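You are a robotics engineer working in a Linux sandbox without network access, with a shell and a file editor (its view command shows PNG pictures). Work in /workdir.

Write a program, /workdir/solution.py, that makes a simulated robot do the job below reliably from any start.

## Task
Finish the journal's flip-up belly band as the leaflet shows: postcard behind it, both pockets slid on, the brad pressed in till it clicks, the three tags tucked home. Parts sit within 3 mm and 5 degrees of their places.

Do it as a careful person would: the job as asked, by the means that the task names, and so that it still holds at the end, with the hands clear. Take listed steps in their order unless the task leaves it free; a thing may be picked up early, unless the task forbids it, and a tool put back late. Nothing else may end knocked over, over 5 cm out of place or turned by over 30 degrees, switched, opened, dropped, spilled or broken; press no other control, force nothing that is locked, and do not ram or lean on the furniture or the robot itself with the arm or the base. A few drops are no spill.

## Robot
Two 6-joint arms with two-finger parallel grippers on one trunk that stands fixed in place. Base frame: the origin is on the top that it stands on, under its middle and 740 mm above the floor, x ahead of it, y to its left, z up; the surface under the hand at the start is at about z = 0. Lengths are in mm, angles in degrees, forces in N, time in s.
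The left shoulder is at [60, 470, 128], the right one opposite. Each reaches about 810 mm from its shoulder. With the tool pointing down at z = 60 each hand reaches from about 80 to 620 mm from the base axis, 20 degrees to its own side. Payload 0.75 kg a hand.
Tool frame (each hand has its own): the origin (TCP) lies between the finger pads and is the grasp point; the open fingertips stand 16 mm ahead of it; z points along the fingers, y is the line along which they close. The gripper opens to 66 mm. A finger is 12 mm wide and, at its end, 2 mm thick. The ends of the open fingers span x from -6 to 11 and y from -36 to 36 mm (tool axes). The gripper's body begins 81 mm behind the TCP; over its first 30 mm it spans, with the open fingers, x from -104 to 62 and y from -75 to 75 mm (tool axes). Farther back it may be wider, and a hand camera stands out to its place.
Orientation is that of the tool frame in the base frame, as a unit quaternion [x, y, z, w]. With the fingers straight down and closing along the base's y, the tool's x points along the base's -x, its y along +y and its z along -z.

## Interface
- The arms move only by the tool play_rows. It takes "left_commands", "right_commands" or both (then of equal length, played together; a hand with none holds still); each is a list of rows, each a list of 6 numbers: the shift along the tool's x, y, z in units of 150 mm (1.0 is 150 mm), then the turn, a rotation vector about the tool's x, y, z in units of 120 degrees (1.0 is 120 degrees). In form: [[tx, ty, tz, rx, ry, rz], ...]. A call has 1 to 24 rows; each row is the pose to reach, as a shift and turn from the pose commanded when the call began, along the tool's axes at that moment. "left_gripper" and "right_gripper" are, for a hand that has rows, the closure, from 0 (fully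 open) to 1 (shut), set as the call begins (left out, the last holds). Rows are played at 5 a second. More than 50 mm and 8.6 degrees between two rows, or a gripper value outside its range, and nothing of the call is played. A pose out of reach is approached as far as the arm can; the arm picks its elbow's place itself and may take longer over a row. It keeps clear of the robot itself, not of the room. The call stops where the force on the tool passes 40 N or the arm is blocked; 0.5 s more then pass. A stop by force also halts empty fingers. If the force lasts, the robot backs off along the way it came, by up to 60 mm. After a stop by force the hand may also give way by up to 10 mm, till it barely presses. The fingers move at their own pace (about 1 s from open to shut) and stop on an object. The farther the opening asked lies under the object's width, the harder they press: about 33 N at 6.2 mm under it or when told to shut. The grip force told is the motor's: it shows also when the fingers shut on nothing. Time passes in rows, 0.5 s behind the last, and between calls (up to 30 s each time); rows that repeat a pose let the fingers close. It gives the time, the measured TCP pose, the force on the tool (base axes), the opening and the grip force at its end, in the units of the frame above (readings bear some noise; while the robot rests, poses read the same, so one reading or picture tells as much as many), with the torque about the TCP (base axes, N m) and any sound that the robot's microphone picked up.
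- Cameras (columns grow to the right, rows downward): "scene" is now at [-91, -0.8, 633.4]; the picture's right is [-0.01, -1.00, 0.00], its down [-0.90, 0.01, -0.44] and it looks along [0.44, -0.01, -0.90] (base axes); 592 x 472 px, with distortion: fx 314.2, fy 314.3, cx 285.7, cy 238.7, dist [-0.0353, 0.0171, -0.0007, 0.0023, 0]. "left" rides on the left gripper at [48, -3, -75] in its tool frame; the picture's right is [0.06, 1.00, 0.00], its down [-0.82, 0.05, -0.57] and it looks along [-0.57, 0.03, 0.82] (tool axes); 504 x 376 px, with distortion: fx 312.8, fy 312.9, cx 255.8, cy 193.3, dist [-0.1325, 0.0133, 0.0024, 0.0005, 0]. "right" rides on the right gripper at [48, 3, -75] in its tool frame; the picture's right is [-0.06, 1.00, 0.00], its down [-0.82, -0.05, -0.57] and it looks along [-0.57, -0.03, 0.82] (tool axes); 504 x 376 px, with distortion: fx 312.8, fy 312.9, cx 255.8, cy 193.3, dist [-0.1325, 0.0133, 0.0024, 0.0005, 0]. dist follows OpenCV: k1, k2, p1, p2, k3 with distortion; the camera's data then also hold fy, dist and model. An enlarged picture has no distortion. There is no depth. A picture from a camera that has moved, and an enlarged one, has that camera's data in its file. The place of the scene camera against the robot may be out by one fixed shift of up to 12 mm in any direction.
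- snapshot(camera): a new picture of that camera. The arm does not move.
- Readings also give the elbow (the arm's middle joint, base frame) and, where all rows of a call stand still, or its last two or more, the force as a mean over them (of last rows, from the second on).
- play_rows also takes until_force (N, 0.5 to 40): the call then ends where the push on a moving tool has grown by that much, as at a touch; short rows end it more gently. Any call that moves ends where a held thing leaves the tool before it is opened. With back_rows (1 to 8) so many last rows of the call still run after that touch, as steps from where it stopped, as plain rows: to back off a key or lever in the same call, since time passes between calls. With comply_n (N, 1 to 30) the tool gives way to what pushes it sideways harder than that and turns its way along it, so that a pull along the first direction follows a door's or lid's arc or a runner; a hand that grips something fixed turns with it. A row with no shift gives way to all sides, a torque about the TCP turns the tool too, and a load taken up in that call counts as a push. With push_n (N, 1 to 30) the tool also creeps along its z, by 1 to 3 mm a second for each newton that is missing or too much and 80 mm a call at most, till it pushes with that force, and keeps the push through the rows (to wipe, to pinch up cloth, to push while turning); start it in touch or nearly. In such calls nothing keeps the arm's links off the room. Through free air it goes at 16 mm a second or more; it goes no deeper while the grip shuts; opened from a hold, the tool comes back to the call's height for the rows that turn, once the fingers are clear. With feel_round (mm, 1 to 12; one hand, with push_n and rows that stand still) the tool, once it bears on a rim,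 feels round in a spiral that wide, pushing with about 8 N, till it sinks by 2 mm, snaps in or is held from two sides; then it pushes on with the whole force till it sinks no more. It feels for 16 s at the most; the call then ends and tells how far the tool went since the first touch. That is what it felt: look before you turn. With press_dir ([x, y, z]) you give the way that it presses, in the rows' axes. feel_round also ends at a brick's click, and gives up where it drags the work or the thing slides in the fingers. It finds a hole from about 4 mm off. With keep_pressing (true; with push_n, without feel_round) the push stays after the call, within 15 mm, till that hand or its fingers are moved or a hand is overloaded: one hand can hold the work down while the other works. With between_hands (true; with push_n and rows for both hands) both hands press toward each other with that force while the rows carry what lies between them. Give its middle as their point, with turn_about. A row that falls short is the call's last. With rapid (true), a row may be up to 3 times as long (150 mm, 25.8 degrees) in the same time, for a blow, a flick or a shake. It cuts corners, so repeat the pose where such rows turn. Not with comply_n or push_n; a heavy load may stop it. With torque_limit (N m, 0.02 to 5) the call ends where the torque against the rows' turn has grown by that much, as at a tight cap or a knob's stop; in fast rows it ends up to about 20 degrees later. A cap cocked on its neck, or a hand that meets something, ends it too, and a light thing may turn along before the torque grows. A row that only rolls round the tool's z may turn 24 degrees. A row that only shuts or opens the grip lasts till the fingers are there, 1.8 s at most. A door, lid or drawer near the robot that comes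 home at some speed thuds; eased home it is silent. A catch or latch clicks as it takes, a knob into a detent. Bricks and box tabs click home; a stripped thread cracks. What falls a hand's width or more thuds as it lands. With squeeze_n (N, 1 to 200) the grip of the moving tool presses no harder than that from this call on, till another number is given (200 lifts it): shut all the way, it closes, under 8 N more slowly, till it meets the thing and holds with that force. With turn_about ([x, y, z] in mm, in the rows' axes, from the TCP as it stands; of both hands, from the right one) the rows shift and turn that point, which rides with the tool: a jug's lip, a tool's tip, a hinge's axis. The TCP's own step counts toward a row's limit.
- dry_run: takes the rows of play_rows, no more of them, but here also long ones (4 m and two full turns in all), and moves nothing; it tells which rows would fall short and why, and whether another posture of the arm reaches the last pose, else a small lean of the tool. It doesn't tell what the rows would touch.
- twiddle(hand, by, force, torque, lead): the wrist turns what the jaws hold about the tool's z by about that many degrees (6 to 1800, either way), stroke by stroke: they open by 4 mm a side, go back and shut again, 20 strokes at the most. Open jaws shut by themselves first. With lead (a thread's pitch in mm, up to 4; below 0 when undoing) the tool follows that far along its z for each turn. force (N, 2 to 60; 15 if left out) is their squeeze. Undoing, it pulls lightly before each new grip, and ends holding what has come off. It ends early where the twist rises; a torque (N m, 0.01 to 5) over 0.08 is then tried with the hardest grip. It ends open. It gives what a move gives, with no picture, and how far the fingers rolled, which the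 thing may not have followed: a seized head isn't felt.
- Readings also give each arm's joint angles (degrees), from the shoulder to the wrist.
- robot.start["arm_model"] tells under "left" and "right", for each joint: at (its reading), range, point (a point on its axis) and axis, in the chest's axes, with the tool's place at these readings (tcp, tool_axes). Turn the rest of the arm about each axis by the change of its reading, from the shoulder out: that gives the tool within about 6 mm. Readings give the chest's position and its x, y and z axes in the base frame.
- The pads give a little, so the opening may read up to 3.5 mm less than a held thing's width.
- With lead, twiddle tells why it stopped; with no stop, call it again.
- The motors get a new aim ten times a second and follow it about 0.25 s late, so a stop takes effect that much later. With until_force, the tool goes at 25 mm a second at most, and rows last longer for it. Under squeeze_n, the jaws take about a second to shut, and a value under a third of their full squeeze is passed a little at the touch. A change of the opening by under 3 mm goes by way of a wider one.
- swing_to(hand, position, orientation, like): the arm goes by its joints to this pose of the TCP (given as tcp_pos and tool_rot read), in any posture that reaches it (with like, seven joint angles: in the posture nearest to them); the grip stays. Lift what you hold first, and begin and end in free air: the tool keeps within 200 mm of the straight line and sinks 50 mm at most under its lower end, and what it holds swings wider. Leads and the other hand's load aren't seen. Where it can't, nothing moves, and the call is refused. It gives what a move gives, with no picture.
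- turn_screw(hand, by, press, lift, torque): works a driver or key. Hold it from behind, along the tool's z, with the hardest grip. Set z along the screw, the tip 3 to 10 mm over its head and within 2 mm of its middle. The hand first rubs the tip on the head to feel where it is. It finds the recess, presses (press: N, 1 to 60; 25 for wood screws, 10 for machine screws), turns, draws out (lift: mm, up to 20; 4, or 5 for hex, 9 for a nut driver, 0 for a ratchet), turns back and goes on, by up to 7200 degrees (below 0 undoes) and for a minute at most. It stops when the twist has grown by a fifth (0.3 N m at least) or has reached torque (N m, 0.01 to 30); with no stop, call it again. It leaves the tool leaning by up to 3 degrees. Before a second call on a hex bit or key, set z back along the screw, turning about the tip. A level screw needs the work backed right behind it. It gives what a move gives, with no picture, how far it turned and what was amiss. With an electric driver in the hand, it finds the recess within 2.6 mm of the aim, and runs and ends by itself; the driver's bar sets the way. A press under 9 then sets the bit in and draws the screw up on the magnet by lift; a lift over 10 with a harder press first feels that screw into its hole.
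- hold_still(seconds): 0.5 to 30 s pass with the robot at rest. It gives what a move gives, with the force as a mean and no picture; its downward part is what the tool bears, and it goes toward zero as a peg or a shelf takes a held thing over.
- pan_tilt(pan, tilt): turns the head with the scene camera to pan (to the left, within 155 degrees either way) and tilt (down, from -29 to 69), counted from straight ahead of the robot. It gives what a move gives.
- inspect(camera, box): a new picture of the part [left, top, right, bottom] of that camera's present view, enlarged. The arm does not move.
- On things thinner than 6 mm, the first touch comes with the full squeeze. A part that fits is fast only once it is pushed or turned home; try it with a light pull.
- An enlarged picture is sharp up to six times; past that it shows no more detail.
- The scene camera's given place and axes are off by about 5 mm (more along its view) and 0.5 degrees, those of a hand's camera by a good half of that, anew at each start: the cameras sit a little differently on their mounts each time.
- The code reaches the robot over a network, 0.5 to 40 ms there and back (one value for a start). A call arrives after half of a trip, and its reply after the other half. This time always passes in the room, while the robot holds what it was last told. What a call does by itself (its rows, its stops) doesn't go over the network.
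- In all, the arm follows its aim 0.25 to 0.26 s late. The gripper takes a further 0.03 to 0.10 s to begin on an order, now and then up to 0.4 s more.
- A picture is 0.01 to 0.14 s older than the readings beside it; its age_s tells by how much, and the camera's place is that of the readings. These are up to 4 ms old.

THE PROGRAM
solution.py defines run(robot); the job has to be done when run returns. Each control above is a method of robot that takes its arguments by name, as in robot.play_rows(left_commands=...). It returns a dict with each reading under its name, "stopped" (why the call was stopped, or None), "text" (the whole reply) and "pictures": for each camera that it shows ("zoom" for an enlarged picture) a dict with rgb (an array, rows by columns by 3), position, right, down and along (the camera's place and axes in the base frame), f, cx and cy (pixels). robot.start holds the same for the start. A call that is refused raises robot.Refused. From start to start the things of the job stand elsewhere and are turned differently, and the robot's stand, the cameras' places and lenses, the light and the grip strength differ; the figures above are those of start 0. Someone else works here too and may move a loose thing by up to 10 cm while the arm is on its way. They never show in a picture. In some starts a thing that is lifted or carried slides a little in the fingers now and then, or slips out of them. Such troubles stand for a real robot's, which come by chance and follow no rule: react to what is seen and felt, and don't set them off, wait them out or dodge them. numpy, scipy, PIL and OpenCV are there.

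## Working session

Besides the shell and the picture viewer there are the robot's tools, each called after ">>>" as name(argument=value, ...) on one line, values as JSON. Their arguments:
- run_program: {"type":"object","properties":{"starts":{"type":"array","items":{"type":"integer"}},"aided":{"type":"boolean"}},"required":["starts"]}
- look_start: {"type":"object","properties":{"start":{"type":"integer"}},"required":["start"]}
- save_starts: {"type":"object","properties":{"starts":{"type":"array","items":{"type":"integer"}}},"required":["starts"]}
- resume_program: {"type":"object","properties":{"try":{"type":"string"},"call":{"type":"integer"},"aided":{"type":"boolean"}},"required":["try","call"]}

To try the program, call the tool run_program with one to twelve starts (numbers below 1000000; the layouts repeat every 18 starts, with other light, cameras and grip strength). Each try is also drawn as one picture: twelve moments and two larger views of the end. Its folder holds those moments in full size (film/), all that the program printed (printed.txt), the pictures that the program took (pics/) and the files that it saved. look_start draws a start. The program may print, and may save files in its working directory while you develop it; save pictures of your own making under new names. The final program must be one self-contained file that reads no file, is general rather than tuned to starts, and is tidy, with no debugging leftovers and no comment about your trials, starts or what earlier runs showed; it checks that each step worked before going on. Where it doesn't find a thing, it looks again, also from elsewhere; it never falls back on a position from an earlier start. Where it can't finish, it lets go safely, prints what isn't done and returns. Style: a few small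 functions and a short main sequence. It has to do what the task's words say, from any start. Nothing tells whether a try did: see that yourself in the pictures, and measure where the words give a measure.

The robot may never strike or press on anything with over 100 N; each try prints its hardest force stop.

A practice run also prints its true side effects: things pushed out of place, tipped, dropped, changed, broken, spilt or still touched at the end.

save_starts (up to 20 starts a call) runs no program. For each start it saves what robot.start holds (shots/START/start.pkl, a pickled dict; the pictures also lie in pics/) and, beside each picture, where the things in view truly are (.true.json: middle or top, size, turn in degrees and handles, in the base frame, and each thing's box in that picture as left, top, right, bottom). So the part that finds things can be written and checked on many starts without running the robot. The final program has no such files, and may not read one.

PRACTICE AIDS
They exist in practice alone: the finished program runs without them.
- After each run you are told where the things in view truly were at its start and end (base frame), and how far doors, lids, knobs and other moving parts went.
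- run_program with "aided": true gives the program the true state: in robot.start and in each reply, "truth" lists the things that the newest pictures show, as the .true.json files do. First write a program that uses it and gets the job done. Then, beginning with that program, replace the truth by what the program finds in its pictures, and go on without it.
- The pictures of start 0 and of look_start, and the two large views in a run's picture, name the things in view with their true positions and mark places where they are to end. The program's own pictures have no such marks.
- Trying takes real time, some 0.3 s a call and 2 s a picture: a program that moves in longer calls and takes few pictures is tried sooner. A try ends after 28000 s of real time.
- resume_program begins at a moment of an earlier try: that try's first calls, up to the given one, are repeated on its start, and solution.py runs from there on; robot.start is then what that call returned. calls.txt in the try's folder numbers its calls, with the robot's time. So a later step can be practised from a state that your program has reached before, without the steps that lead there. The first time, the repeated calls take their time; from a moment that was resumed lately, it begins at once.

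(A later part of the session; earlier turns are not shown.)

```bash
cd /workdir; cat src/c_shapes.py src/d_arm.py
```

```text
# ---------------------------------------------------------------- the things' outlines

# Colour keys: weights of log red, green and blue that are higher on a thing than around it.
YELLOW, MAGENTA, BLUE, GREEN = (.5, .5, -1), (.5, -1.2, .7), (-1, 0, 1), (-1, 1, 0)
KRAFT, PALE, BRIGHT, DARK = (.4, .3, -1), (-.2, -.1, .7), (.15, .15, .15), (-.15, -.15, -.15)
BRASS, CREAM, WINE = (.3, .45, -.95), (-1.2, 1.2, .5), (.5, -1.3, .6)


def outline(corners, top, thickness, key, step=4):
    """Edge pieces of a counter-clockwise polygon; each row: both ends, the thickness, the colour key."""
    rows = []
    for a, b in zip(corners, np.roll(corners, -1, axis=0)):
        cuts = np.linspace(a, b, int(norm(b - a) / step) + 2)
        rows += [np.r_[p, top, q, top, thickness, key] for p, q in zip(cuts, cuts[1:])]
    return np.array(rows)


def box(x0, x1, y0, y1):
    return np.array([(x0, y0), (x1, y0), (x1, y1), (x0, y1)])


def circle(x, y, radius, n=20):
    angles = np.linspace(0, 2 * np.pi, n, endpoint=False)
    return np.c_[np.cos(angles), np.sin(angles)] * radius * (1 + 3.3 / n ** 2) + (x, y)


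def mirrored(half):
    return np.array(half + [(x, -y, *z) for x, y, *z in half[::-1]], float)


def placed(shape, T):
    return np.c_[apply(T, shape[:, :3]), apply(T, shape[:, 3:6]), shape[:, 6:]]


def card(corners, key, button_x, button_key, thickness=1.6):
    return np.vstack([outline(corners, 1.6, thickness, key), outline(circle(button_x, 0, 7.4), 10.6, 9, button_key)])


def pocket(key):
    body, lip = outline(box(-29, 19, -28, 28), 10, 10, KRAFT), outline(box(19, 29, -28, 28), 5.8, 5.8, KRAFT)
    walls = np.vstack([body, lip])
    return np.vstack([outline(box(-28.5, 18.5, -27.5, 27.5), 10, 0, key, 3),
                      walls[(walls[:, 0] != 19) | (walls[:, 3] != 19)]])


def fingertips(half_opening):
    """The outline of both fingertips in the hand's frame, as the hand's camera sees them."""
    one = np.array([(-6.9, 5.8, 10), (-4.9, 1.6, 0), (-4.9, -0.2, 0), (5.1, -0.2, 0), (7.9, 0.6, 10)])
    rows = []
    for corners in (one + (0, half_opening, 0), ((one + (0, half_opening, 0)) * (1, -1, 1))[::-1]):
        for a, b in zip(corners, corners[1:]):
            cuts = np.linspace(a, b, 5)
            rows += [np.r_[p, q, 0, DARK] for p, q in zip(cuts, cuts[1:])]
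    return np.array(rows)


def rings(*sizes):
    return np.array([(x, y, z) for radius, z in sizes for x, y in circle(0, 0, radius, 24)])


# The brad's frame: the middle of its head, z away from the pin.
HEAD, PIN = rings((7.94, -4), (7.94, 4), (5, 7)), rings((1.2, -14), (2, -13), (2, -10), (2, -7), (2, -4))


def brad(eye):
    """The brad's outline as seen from a point in its own frame."""
    across = np.linalg.svd(eye[None])[2][1:]
    across[0] *= np.sign(np.cross(*across) @ eye * eye[2])

    def flat(points):
        return np.float32(points @ across.T / (1 - points @ eye / (eye @ eye))[..., None])
    rows = []
    for part, other, step in ((HEAD, PIN, 2.5), (PIN, HEAD, 1.2)):
        corners, cover = part[cv2.convexHull(flat(part), returnPoints=False).ravel()], cv2.convexHull(flat(other))
        for a, b in zip(corners, np.roll(corners, -1, axis=0)):
            cuts = np.linspace(a, b, int(norm(b - a) / step) + 2)
            rows += [np.r_[p, q, 0, BRASS] for p, q in zip(cuts, cuts[1:]) if norm(flat(p) - flat(q)) > 0.6
                     and cv2.pointPolygonTest(cover, flat((p + q) / 2).tolist(), False) < 0]
    return np.array(rows)


def body(shape, T):
    """Points whose hull is about the space that a shape takes up."""
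    if shape is brad:
        return apply(T, np.vstack([HEAD, PIN]))
    return apply(T, np.vstack([shape[:, :3], shape[:, :3] - shape[:, 6:7] * (0, 0, 1)]))


FINGER = np.array([[(-5, 0, 0), (5, 0, 0), (-5, 2, 0), (-20, 33, 75), (26, 5, 75), (26, 60, 60)],
                   [(-22, 3, 60), (-23.5, 20, 60), (-23.5, 60, 60), (-20, 33, 75), (26, 5, 75), (26, 60, 60)]])
GRIPPER = mirrored([(104, 22, 104), (116, 22, 127), (30, 75, 100), (-30, 75, 100), (-50, 8, 85), (-59, 8, 95)])
TAG = mirrored([(37.85, 11.4), (27.9, 21.35), (-34.9, 21.35), (-37.85, 18.4)])
SHAPES = {
    'postcard': card(box(-52, 52, -35, 35), YELLOW, -42, DARK),
    'rose pocket': pocket(MAGENTA),
    'blue pocket': pocket(BLUE),
    'kraft tag': card(TAG, YELLOW, 28, PALE),
    'striped tag': card(TAG * 0.995, CREAM, 28, (-.9, .6, 0), 0),
    'dotted tag': card(TAG, WINE, 28, YELLOW),
    'brad': brad,
    'board': outline(box(-105, 105, -125, 125), 8, 0, BRIGHT, 8),
    'journal': np.vstack([outline(box(3.55, 116.5, -114, 114), 22, 0, PALE, 6),
                          outline(box(-116.5, -3.55, -114, 114), 22, 0, BRIGHT, 6),
                          outline(box(-89.8, -42.8, -87.5, -32.5), 26.2, 0, GREEN)]),
}
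GREEN_POCKET = at(-71.3, -60, 16.2, 180)
SHAPES['green pocket'] = placed(SHAPES['journal'], inv(GREEN_POCKET))
LID = np.c_[box(-29, 19, -28, 28), [10] * 4]
BAND = placed(outline(mirrored([(112, 6), (100.5, 13.8), (-106, 13.8)]), 28.3, 1.6, YELLOW), at(60, yaw=-90))


# ---------------------------------------------------------------- an arm

# The hand's frame in the tool's: between the fingertips, z up the fingers, the camera on its -x side.
TIP = pose((3.6, 0, 16), np.diag([-1., 1, -1]))
JOINTS = [0, 1, 3, 4, 5, 6]


class Arm:
    """An arm with its hand camera. Its soft joints are led through their friction and steered by the
    readings; the readings' own errors (offset, shift) and the camera's place (eye) are calibrated."""

    def __init__(self, robot, side, sounds):
        self.robot, self.side, self.sounds, self.camera = robot, side, sounds, Camera(robot, side)
        self.sign = 1 if side == 'right' else -1
        model, chest = robot.start['arm_model'][side], np.array(robot.start['chest position'])
        self.zero, self.range = np.radians(model['at'])[JOINTS], np.radians(model['range'])[JOINTS]
        self.points, self.axes = np.array(model['point'])[JOINTS] + chest, np.array(model['axis'])[JOINTS]
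        self.home = pose(model['tcp'] + chest, Rotation.from_matrix(np.transpose(model['tool_axes'])).as_matrix())
        self.offset, self.shift, self.bias = np.zeros(6), np.zeros(3), np.zeros(6)
        self.read(robot.start)
        self.aim, self.unsure = self.q, False
        self.eye = inv(self.chain(self.q)[0] @ TIP) @ camera_place(robot.start['pictures'][side])

    def chain(self, q):
        """The tool's pose and Jacobian at joint angles q."""
        T, axes, points = np.eye(4), [], []
        for axis, point, angle in zip(self.axes, self.points, q - self.zero):
            axes.append(T[:3, :3] @ axis)
            points.append(apply(T, point))
            R = rot(axis / norm(axis) * angle)
            T = T @ pose(point - R @ point, R)
        T = T @ self.home
        return T, np.vstack([np.cross(axes, T[:3, 3] - points).T, np.transpose(axes)])

    def read(self, reply):
        q = np.radians(reply[self.side + '_joint angles'])[JOINTS]
        T, J = self.chain(q)
        miss = reply[self.side + '_tcp_pos'] - T[:3, 3]
        self.q = q + J[:3].T @ np.linalg.solve(J[:3] @ J[:3].T + 2e4 * np.eye(3), miss)
        self.opening, self.grasp = reply[self.side + '_grip_width'], reply[self.side + '_grip_force']
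        self.sounds += re.findall('snap|click|pop', str(reply.get('heard')))

    @property
    def hand(self):
        return pose(self.shift) @ self.chain(self.q + self.offset)[0] @ TIP

    def angles(self, hand, q=None):
        """The joint readings at which the hand has this pose, or None if it is out of reach."""
        goal = pose(-self.shift) @ hand @ inv(TIP)
        if q is None:
            roll = (self.bearing(goal) - yaw_of(hand) + 180) % 360 - 180
            q = np.radians([self.sign * self.bearing(goal), 17, 92, 0, 69, self.sign * roll])
        for _ in range(40):
            T, J = self.chain(q + self.offset)
            change = np.linalg.solve(J, twist(T, goal))
            q = q + change / max(1, abs(change).max() / 0.3)
            if abs(change).max() < 1e-6:
                inside = (q > self.range[:, 0] + 0.04).all() and (q < self.range[:, 1] - 0.04).all()
                return q if inside and q[2] > np.radians(22) else None
        return None

    def reaches(self, *hands):
        """Whether the arm takes all these hand poses with ease."""
        return all(q is not None and q[2] > np.radians(42) and q[4] > np.radians(14) and abs(q[5]) < np.radians(160)
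                   for q in map(self.angles, hands))

    def bearing(self, T):
        return np.degrees(np.arctan2(*(T[:2, 3] - self.points[0, :2])[::-1]))

    def lead(self, goal, q):
        """The command that takes the joints from q to goal against sag and friction."""
        far = (norm(self.chain(goal)[0][:2, 3] - self.points[0, :2]) - 320) / 170
        sag = np.radians([0, -0.2 - 0.65 * far, 0, 0, 0, 0])
        friction = np.radians([0.13, 0.8 + 0.25 * far, 0.33, 0.12, 0.12, 0.15])
        return goal + sag + self.bias + friction * np.clip((goal - q) / np.radians(0.1), -1, 1)

    def play(self, commands, **options):
        for first in range(0, len(commands), 24):
            start = inv(self.chain(self.aim)[0])
            rows = [twist(np.eye(4), start @ self.chain(q)[0]) / np.repeat([150, np.radians(120)], 3)
                    for q in commands[first:first + 24]]
            try:
                reply = self.robot.play_rows(**{self.side + '_commands': np.array(rows).tolist()}, **options)
            except self.robot.Refused as refusal:
                raise Trouble(f'the {self.side} arm refused a move: {refusal}') from refusal
            self.read(reply)
            self.aim = commands[first:first + 24][-1]
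            if reply['stopped'] or 'out of reach' in reply['text']:
                self.aim, self.unsure = self.q, True
                raise Trouble(f"the {self.side} arm was stopped ({reply['stopped'] or 'out of reach'})")
        return reply

    def path(self, goal, stride, turn, swing=None):
        """Joint angles along the straight way to a hand pose. Where the shortest turn is beyond the wrist,
        the hand turns as it would if each joint went evenly through its swing."""
        start, path = self.hand, [self.q]
        way = twist(start, goal)
        n = int(max(norm(way[:3]) / stride, np.degrees(norm(way[3:] if swing is None else 1.2 * swing)) / turn)) + 1
        for i in range(1, n + 1):
            hand = moved(start, way * i / n)
            if swing is not None:
                hand[:3, :3] = (self.chain(self.q + self.offset + swing * i / n)[0] @ TIP)[:3, :3]
            path.append(self.angles(hand, path[-1]))
            if swing is None and (path[-1] is None or path[-1][4] < 0.1):
                end = self.angles(goal)
                if end is not None and end[4] > 0.1:
                    return self.path(goal, stride, turn, end - self.q)
            if path[-1] is None:
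                raise Trouble(f'the {self.side} hand cannot reach {goal[:3, 3].round()}')
        return path

    def move(self, goal, stride=22):
        """Go straight through free air."""
        path = self.path(goal, stride, 5)
        self.bias[:3] *= 0.5
        commands = [self.lead(q, before) for before, q in zip(path, path[1:])]
        self.play(commands + commands[-1:])
        if self.unsure:  # a stop resets the robot's command; where the arm has got to tells what it is now
            self.aim, self.unsure = self.aim + self.q - path[-1], False

    def hop(self, goal, height=75, stride=22):
        """Rise to a height, cross over and come down to goal."""
        if distance(self.hand, goal, 100) < 6:
            return
        height = max(height, goal[2, 3])
        if self.hand[2, 3] < height - 5:
            self.move(raised(self.hand, height - self.hand[2, 3]))
        self.move(raised(goal, height - goal[2, 3]), stride)
        if height > goal[2, 3] + 1:
            self.move(goal)

    def step(self, q, learn):
        self.play([self.lead(q, self.q)] * 2)
        miss = distance(self.chain(q)[0], self.chain(self.q)[0])
        if miss > (6 if learn else 9):
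            self.unsure, self.bias = miss > 12, np.zeros(6)
            raise Trouble(f'the {self.side} hand has met something')
        self.bias = np.clip(self.bias + learn * np.clip(q - self.q, -0.004, 0.004), -0.02, 0.02)

    def glide(self, goal, within=0.5, stride=5, patience=6, learn=0.4):
        """Go straight in short steps, then settle till the hand is within so many mm."""
        path = self.path(goal, stride, 2)
        for q in path[1:]:
            self.step(q, learn)
        for _ in range(patience):
            if norm(twist(self.hand, goal) * [0.7, 0.7, 1, 30, 30, 30]) < within:
                break
            self.step(path[-1], learn)

    def lean(self, goal, within=0.7, stride=5, patience=0):
        """Glide towards a pose that may lie in a contact; the soft joints keep the push light."""
        self.glide(goal, within, stride, patience, learn=0)

    def grip(self, opening, squeeze=200):
        """Set the opening (mm); 0 shuts the fingers with that squeeze (N)."""
        for _ in range(6):
            before = self.opening
            self.play([self.aim] * 2, squeeze_n=squeeze, **{self.side + '_gripper': 1 - opening / 66})
            if abs(self.opening - opening) < 1 or self.grasp > min(squeeze, 20) / 2 and before - self.opening < 1:
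                break

    def picture(self, points, margin):
        """A picture of these points from the hand's camera, with the fingers blanked."""
        hand, finger = self.hand, FINGER + (0, self.opening / 2, 0)
        picture = self.camera.picture(hand @ self.eye, points, margin)
        return picture.without(*apply(hand, finger), *apply(hand, finger * (1, -1, 1)))
```

```bash
cd /workdir; cat src/e_task.py
```

```text
# ---------------------------------------------------------------- the job's measures

def on_band(v, lift=0):
    """A pocket's pose on the band, the band being lifted by so many degrees."""
    return at(60, 106, 27.5, roll=-lift) @ at(0, v - 106, -2.9)


# The parts in the leaflet's order: what each goes on or into, and its place there.
# The journal's frame has x across the pages and y up them; a pocket's has x towards its mouth.
PAGE, MOUTH, TUCKED = 22, -140.5, at(14, 0, 5.8)
HOMES = {
    'postcard': ('journal', at(60, 5, PAGE)),
    'rose pocket': ('journal', on_band(50)),
    'blue pocket': ('journal', on_band(-40)),
    'brad': ('journal', at(60, -94, 32.3)),
    'kraft tag': ('rose pocket', TUCKED),
    'striped tag': ('blue pocket', TUCKED),
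    'dotted tag': ('green pocket', TUCKED),
    'green pocket': ('journal', GREEN_POCKET),
}
ON_BAND = ('rose pocket', 'blue pocket')
LEAFLET = np.c_[box(400, 900, -90, 900), [PAGE] * 4]  # the part of the table that it may stand on or hide
ROUGHLY, LEVEL = spread(4, 4, 1, 2), spread(2, 0.4, 0.3, 1.5)
PARKED = {'left': at(190, 400, 250, yaw=-30), 'right': at(190, -430, 250, yaw=30)}


class Desk:
    """The robot and what it knows of the things."""

    def __init__(self, robot):
        self.robot, self.scene = robot, Camera(robot, 'scene')
        self.sounds = []                            # those of the brad's catch, as it takes or lets go
        self.left, self.right = Arm(robot, 'left', self.sounds), Arm(robot, 'right', self.sounds)
        self.outlook = None                         # the scene camera's place
        self.where = {}                             # poses as last seen
        self.laid = {'green pocket': GREEN_POCKET}  # poses of started parts, on what they go on or into
        self.hold = None                            # the part that is in a hand
        self.tried = collections.defaultdict(list)  # grasps that were tried on a part since it was last held
        self.folded = False

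    def has_clicked(self):
        return bool(self.sounds) and self.sounds[-1] != 'pop'

    def follow_journal(self):
        for name, (base, _) in [('green pocket', HOMES['green pocket']), *HOMES.items()]:
            if name in self.laid:
                self.where[name] = self.where[base] @ self.laid[name]

    def seat(self, name):
        """The pose to steer a part by. A pocket slides along the band, so its tag must lead it back to its place."""
        base = HOMES[name][0]
        astray = (inv(self.where[base]) @ self.where['journal'] @ HOMES[base][1])[1, 3] if base in ON_BAND else 0
        return self.where[base] @ at(0, np.clip(1.5 * astray, -5, 5))

    def covers(self, name, T):
        """What may hide some of the postcard or of a tag that lies at T."""
        base, place = HOMES.get(name, (None, None))
        if not name.endswith(('card', 'tag')) or base not in ('journal', *self.laid):
            return []
        off = inv(self.where[base] @ place) @ T
        x, y, z = off[:3, 3]
        if abs(x) > (80 if name == 'postcard' else 46) or abs(y) > 15 or z > 12 or abs(yaw_of(off)) > 25:
            return []
        if name != 'postcard':
            return [apply(self.where[base], LID)]
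        above = [body(SHAPES[other], self.where[other]) for other in self.laid if other not in (name, 'green pocket')]
        return above + [body(BAND, self.where['journal'])] if self.folded else []


# ---------------------------------------------------------------- finding things

def look_for(desk, name, camera, place, doubt=spread(5, 0.5, 0.3, 3)):
    """Seek a thing about its last place, then on its own side, then all over the table; None if it isn't there."""
    shape, height, best = SHAPES[name], 15 if name in HOMES else 0, (None, 0.55)
    areas = [(at(270, 70 if name == 'journal' else -200, height), 170, 180), (at(270, -20, height), 380, 180)]
    if name in desk.where:
        areas.insert(0, (at(*desk.where[name][:2, 3], height, yaw_of(desk.where[name])), 110, 24))
    for middle, reach, turn in areas:
        wide = camera.picture(place, middle[:3, 3], reach * 0.8 + norm(shape[:, :2], axis=1).max())
        T, _ = search(wide, shape, middle, reach, turn)
        close = camera.picture(place, body(shape, T), 30).without(*desk.covers(name, T))
        found = locate(close, shape, T) if name in HOMES else refit(close, shape, T, doubt, 9)
        best = max(best, found, key=lambda x: x[1])
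        if best[1] > 0.68:
            break
    return best[0]


def survey(desk, name):
    """Find a thing with the scene camera or, failing that, with a hand's camera from high up."""
    T = look_for(desk, name, desk.scene, desk.outlook)
    for arm in (desk.right, desk.left):
        if T is None:
            arm.hop(at(250, -300 * arm.sign, 200, 80 * arm.sign))
            T = look_for(desk, name, arm.camera, arm.hand @ arm.eye, ROUGHLY)
            park(arm)
    if T is None:
        raise Trouble(f'the {name} is not to be seen')
    desk.where[name] = T
    return T


def observe(desk, arm, name, hiding=(), doubt=spread(2, 2, 1, 2), near=None, shape=None):
    """Measure a thing with a hand's camera, looking round about if it is not quite where it was."""
    doubt = spread(4, 0.3, 0.3, 0.3) if name == 'brad' else doubt  # one view tells little of its distance and tilt
    shape, T, reach = SHAPES[name] if shape is None else shape, desk.where[name], 1.5 * doubt[0, 0] ** 0.5
    hiding = [*hiding, *desk.covers(name, T)]
    picture = arm.picture(body(shape, T) if near is None else near, 4 * reach).without(*hiding)
    found, support = refit(picture, shape, T, doubt, reach, enough=0.78 if name == 'journal' else 0.6)
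    is_loose = name not in ('journal', 'brad', *desk.laid)
    if support < (0.68 if is_loose else 0.5):
        picture = arm.picture(body(shape, T), 50).without(*hiding)
        T = spot(picture, BRASS, T, 25) if shape is brad else search(picture, shape, T, 50, 12)[0]
        T, better = locate(picture, shape, T) if is_loose else refit(picture, shape, T, 4 * doubt, 6)
        found, support = (T, better) if better > max(0.6, support + 0.08) else (found, support)
    if support < 0.4:
        raise Trouble(f'the {name} is not where it was')
    desk.where[name] = found
    return found


def is_clear(desk, hand):
    """Whether the gripper's body is above all that lies on the table and keeps off the trunk and the wall."""
    corners = apply(hand, GRIPPER)
    over_journal = (abs(apply(inv(desk.where['journal']), corners)[:, :2]) < 135).all(1)
    return ((corners[:, 2] > np.where(over_journal, 45, 31)).all() and norm(corners[:, :2], axis=1).min() > 55
            and corners[:, 0].max() < max(hand[0, 3] + 5, 500))


def fit_brad(pictures, spots):
    """The brad's pose, however it lies, and its support, from pictures and the spot where it shows in each."""
    best = None, 0
    for tilt, yaw in [(0, 0), (180, 0)] + [(tilt, yaw) for tilt in (30, 90, 135) for yaw in range(0, 360, 45)]:
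        middles = [fit([picture], brad, at(*point, yaw, tilt), spread(4, 4, 8, 8), 6)[0][:3, 3]
                   for picture, point in zip(pictures, meeting(pictures, spots)[1])]
        centred = [copy.copy(picture) for picture in pictures]
        for picture, middle in zip(centred, middles):
            picture.camera = pose(-middle) @ picture.camera
        turned, support = fit(centred, brad, at(yaw=yaw, pitch=tilt), spread(2, 2, 15, 15), 2)
        support += 0.08 * (tilt == 0)  # upright, its pin may be out of sight in a hole
        best = max(best, (pose(meeting(pictures, middles)[0]) @ turned, support), key=lambda x: x[1])
    return best


def study_brad(desk, T, buttons):
    """Fit the brad to two low views of a spot, from the hand on that side."""
    arm, other = (desk.right, desk.left) if T[1, 3] < 70 else (desk.left, desk.right)
    park(other)
    hands = [at(*T[:2, 3], 55, arm.bearing(T) + turn) @ at(-35, pitch=lean)
             for lean in (-35, -50) for turn in range(-60, 61, 15)]
    hands, pictures, spots = [hand for hand in hands if is_clear(desk, hand) and arm.reaches(hand)], [], []
    for side in (min, max) if hands else ():
        with contextlib.suppress(Trouble):
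            arm.hop(side(hands, key=lambda hand: round(yaw_of(inv(at(yaw=arm.bearing(T))) @ hand))))
        spots.append(spot(arm.picture(T[:3, 3], 50).without(*buttons), BRASS, T, 26)[:3, 3])
        pictures.append(arm.picture(spots[-1], 22).without(*buttons))
    return fit_brad(pictures, spots) if hands else (None, 0)


def find_brad(desk):
    """Study the most brass-coloured spots in turn, other than the buttons and the leaflet's pictures;
    first where it was last, then about the journal and the board, then all over the table."""
    for name in ('board', 'dotted tag'):
        survey(desk, name)
    hiding = [body(SHAPES[name][-20:], T) for name, T in desk.where.items() if name.endswith(('card', 'tag'))]
    buttons, areas = list(hiding), [(250, -140, 220), (250, -170, 380), (250, -140, 220), (250, 50, 380)]
    if 'brad' in desk.where:
        areas.insert(0, (*desk.where.pop('brad')[:2, 3], 15))
    for x, y, reach in areas:
        table = at(x, y, 17)
        picture = desk.scene.picture(desk.outlook, apply(table, rings((1.1 * reach, 0))), 0)
        T = spot(picture.without(*hiding, LEAFLET), BRASS, table, reach)
        found, support = study_brad(desk, T, buttons)
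        if support > 0.7:
            return found
        hiding.append(apply(T, rings((14, 0))))
        park(desk.left)
        park(desk.right)
    raise Trouble('the brad is not to be seen')


def free_stand(desk):
    """The postcard's stand, at the board's near end."""
    board = at(*desk.where['board'][:2, 3], 15, yaw_of(desk.where['board']))
    return min((board @ at(yaw=yaw) @ at(-30, -82) for yaw in (0, 180)), key=lambda T: T[0, 3])


def band_is_down(desk):
    J = desk.where['journal']
    picture = desk.scene.picture(desk.outlook, body(BAND, J), 15)
    desk.folded = bool(fit([picture], BAND, J, spread(1.5, 0.3, 0.1, 0.7), 3)[1] > 0.5)
    return desk.folded


# ---------------------------------------------------------------- getting ready

def calibrate_eye(arm):
    """Find where the camera sits on the hand, from the open fingertips."""
    tips, hand = fingertips(33), arm.hand
    pictures = [arm.camera.picture(hand @ arm.eye, apply(hand, (0, y, 3)), 16) for y in (-33, 33)]
    T = hand
    for reach in (6, 1.5):
        T, support = fit(pictures, tips, T, spread(3, 3, 0.01, 0.01), reach)
    if support < 0.5:
        raise Trouble(f'the {arm.side} camera does not show the fingertips')
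    arm.eye = inv(T) @ hand @ arm.eye


def sight_journal(desk, arm):
    """The hand's true pose, from a view of the whole journal; the hand may lean some degrees off."""
    J, hand, shape = desk.where['journal'], arm.hand, SHAPES['journal']
    picture, best = arm.picture(body(shape, J), 60), (0, None)
    for lean in [(0, 0)] + [(4 * np.cos(a), 4 * np.sin(a)) for a in np.arange(6) * np.pi / 3]:
        guess = moved(hand, np.radians([0, 0, 0, *lean, 0]))
        picture.camera = guess @ arm.eye
        T, _ = search(picture, shape, J, 45, 8)
        T, _ = fit([picture], shape, T, spread(8, 10, 4, 3), 12)
        T, support = fit([picture], shape, T, spread(3, 5, 2, 2), 2)
        best = max(best, (support, J @ inv(T) @ guess), key=lambda x: x[0])
        if support > 0.75:
            break
    return best[1] if best[0] > 0.6 and distance(hand, best[1]) < 35 else None


def calibrate(desk, arm):
    """Find the errors of an arm's joint readings, from views of the journal."""
    sights, J = [], desk.where['journal']
    arm.offset, arm.shift = np.zeros(6), np.zeros(3)
    for u, v, z, yaw, pitch in [(60, -70, 150, 45, 0), (90, -30, 110, 90, -15), (60, -100, 90, 0, 0)]:
        goal = J @ at(arm.sign * u, v, z, 90 + arm.sign * yaw, pitch)
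        if arm.angles(goal) is None or goal[0, 3] < 100:
            continue
        arm.move(goal)
        arm.glide(goal, within=2, patience=3)
        if not sights:
            calibrate_eye(arm)
        true = sight_journal(desk, arm)
        if true is None:
            continue
        sights.append((arm.q, true))

        def misses(x):
            off = [twist(pose(x[6:]) @ arm.chain(q + x[:6])[0] @ TIP, T) for q, T in sights]
            return np.r_[(off / np.repeat([0.6, 0.003], 3)).ravel(),
                         x / np.r_[np.radians([0.7, 0.6, 0.7, 2.3, 2, 2.6]), 8, 8, 3]]
        x = least_squares(misses, np.zeros(9), loss='soft_l1').x
        arm.offset, arm.shift = x[:6], x[6:]
    park(arm)
    if norm((survey(desk, 'journal') - J)[:2, 3]) > 4:
        raise Trouble('the journal has been moved')
    if not sights:
        raise Trouble(f'the {arm.side} camera does not show the journal')


def park(arm):
    if distance(arm.hand, PARKED[arm.side]) > 40:
        if arm.hand[2, 3] < 70:
            arm.move(raised(arm.hand, 75 - arm.hand[2, 3]))
        arm.move(PARKED[arm.side])


def get_ready(desk):
    """Take both hands out of the way and level the scene camera on the journal."""
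    for arm in (desk.left, desk.right):
        if distance(arm.hand, PARKED[arm.side]) > 40:
            arm.move(at(-90) @ arm.hand)
            park(arm)
    desk.robot.pan_tilt(pan=0, tilt=58)
    desk.outlook = camera_place(desk.robot.snapshot(camera='scene')['pictures']['scene'])
    J = look_for(desk, 'journal', desk.scene, desk.outlook, spread(5, 15, 1, 3))
    if J is None:
        raise Trouble('the journal is not to be seen')
    desk.where['journal'] = at(*J[:2, 3], 0, yaw_of(J))
    desk.outlook = desk.where['journal'] @ inv(J) @ desk.outlook
    desk.follow_journal()
    for name in set(SHAPES) - {'journal', 'green pocket', 'brad'}:
        T = look_for(desk, name, desk.scene, desk.outlook)
        if T is not None:
            desk.where[name] = T


def make_room(desk):
    """Ease the journal over if the right hand cannot reach across it, or get between it and the trunk."""
    for _ in range(4):
        J = survey(desk, 'journal')
        too_far, too_near = apply(J, (60, -100, 0))[1] - 75, 90 - apply(J, (60, -150, 0))[0]
        if too_far <= 0 and too_near <= 0:
            return
        heading, way = (0, too_far + 20) if too_far > 0 else (90, too_near + 10)
        start = J @ at(yaw=heading) @ at(-138, 0, 14)
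        desk.left.hop(start, 100)
        desk.left.move(start @ at(13 + way), stride=4)
        desk.left.move(desk.left.hand @ at(-10))
        park(desk.left)
    raise Trouble('the journal is out of reach')


# ---------------------------------------------------------------- holding a part

class Hold:
    """A part in a hand; grasp is the pose on it that the hand was meant to take."""

    def __init__(self, desk, arm, name, grasp):
        self.desk, self.arm, self.name, self.origin = desk, arm, name, desk.where[name]
        x, _, z = (inv(arm.hand) @ self.origin @ grasp)[:3, 3]
        self.inhand = at(x, 0, z) @ inv(grasp)

    @property
    def pose(self):
        return self.arm.hand @ self.inhand

    def hand_for(self, goal):
        return goal @ inv(self.inhand)

    def body(self):
        return body(SHAPES[self.name], self.pose)

    def check(self):
        """Measure how the part sits in the fingers."""
        if self.arm.opening < 1 or self.arm.grasp < 4:
            raise Trouble(f'the {self.name} is not in the fingers')
        picture = self.arm.picture(self.body(), 8).without(*self.desk.covers(self.name, self.pose))
        T, support = refit(picture, SHAPES[self.name], self.pose, spread(1.5, 1.5, 2, 2), 3, enough=0.6)
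        if support < 0.4:
            raise Trouble(f'the {self.name} sits badly in the fingers')
        self.inhand = inv(self.arm.hand) @ T

    def sight(self, **view):
        """Measure the part in the fingers, then what it goes on or into; returns the pose of that."""
        self.check()
        base, hiding = HOMES[self.name][0], self.body()
        if self.name == 'postcard' and self.pose[2, 3] < PAGE + 12:  # this low it hides too much of the journal
            return self.desk.where[base]
        if base != 'journal':
            P = self.desk.where[base]
            view = dict(doubt=LEVEL, near=apply(P, LID * (1.5, 1.5, 1)))
            hiding = apply(P, np.maximum(apply(inv(P), hiding), (22, -np.inf, -np.inf)))
        return observe(self.desk, self.arm, base, [hiding], **view)

    def lift(self):
        """Take the part up; a tag that may be caught in its pocket is drawn out first."""
        if self.name.endswith('tag') and self.desk.covers(self.name, self.pose):
            P = self.desk.where[HOMES[self.name][0]]
            self.arm.move(pose(P[:3, 0] * (64 - (inv(P) @ self.pose)[0, 3])) @ self.arm.hand, stride=5)
        self.arm.lean(raised(self.arm.hand, 12), stride=4.1)
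        self.arm.move(raised(self.arm.hand, 12))
        self.check()

    def carry(self, goal):
        """Carry the part just over what lies on its way, so that it would neither fall nor roll far."""
        points, hand = body(SHAPES[self.name], goal), self.hand_for(goal)
        others = np.vstack([body(SHAPES[name], T) for name, T in self.desk.where.items() if name != self.name])
        gaps = norm(others[:, None, :2] - np.linspace(self.pose[:2, 3], goal[:2, 3], 40), axis=2).min(1)
        top = others[gaps < norm(points - goal[:3, 3], axis=1).max() + 10, 2].max(initial=31)
        self.arm.hop(hand, hand[2, 3] + top + 9 - points[:, 2].min(), 8 if self.name == 'brad' else 18)

    def release(self):
        self.desk.where[self.name], self.desk.hold = self.pose, None
        self.arm.grip(min(self.arm.opening + 14, 66))
        self.arm.move(raised(self.arm.hand, 25), stride=6)
        self.arm.grip(66)

    def set_down(self, goal):
        self.carry(raised(goal, 10))
        self.check()
        self.arm.glide(self.hand_for(raised(goal, 4)), within=1)
        self.arm.lean(self.hand_for(raised(goal, 0.5)))
        self.release()


def opening_for(name):
    return 66 if name in ON_BAND else 28


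def has_room(desk, name, hand):
    """Whether the fingers, open for a part, keep off the table and the other things, and have not failed there."""
    profile = (6.5, 0, 0), (6.5, 4, 0), (10, 8, 10), (13, 13, 20), (16, 17, 32)
    tips = apply(hand, mirrored([(side * x, opening_for(name) / 2 + y, z) for x, y, z in profile for side in (-1, 1)]))
    if tips[:, 2].min() < 0 or any(distance(hand, other, 40) < 10 for other in desk.tried[name]):
        return False
    for other in set(desk.where) - {name, 'brad', 'green pocket'}:
        shape, points = SHAPES[other], apply(inv(desk.where[other]), tips)
        inside = (abs(points[:, :2]) < shape[:, :2].max(0) + 3).all(1)
        if (inside & (points[:, 2] < np.median(shape[:, 2]) - 2.5)).any():
            return False
    return True


def look_at(desk, arm, name, grasp):
    """Hold the open hand over a part and measure it."""
    desk.tried[name].append(desk.where[name] @ grasp)
    arm.hop(desk.where[name] @ grasp @ at(z=50))
    return observe(desk, arm, name, doubt=ROUGHLY)


def take(desk, arm, name, grasp):
    """Close the hand on a part that it has looked at."""
    arm.move(desk.where[name] @ grasp @ at(z=18))
    goal = observe(desk, arm, name) @ grasp
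    arm.grip(opening_for(name))
    arm.glide(goal @ at(z=10), within=1.2)
    arm.glide(goal @ at(z=3), within=0.8)
    arm.lean(goal, patience=2)
    if (inv(goal) @ arm.hand)[2, 3] > 3:
        raise Trouble(f'the fingers do not get down to the {name}')
    desk.tried[name].clear()
    desk.hold = Hold(desk, arm, name, grasp)
    arm.grip(0, 200 if name == 'brad' else 12 if name in ON_BAND else 15)
    return desk.hold
```

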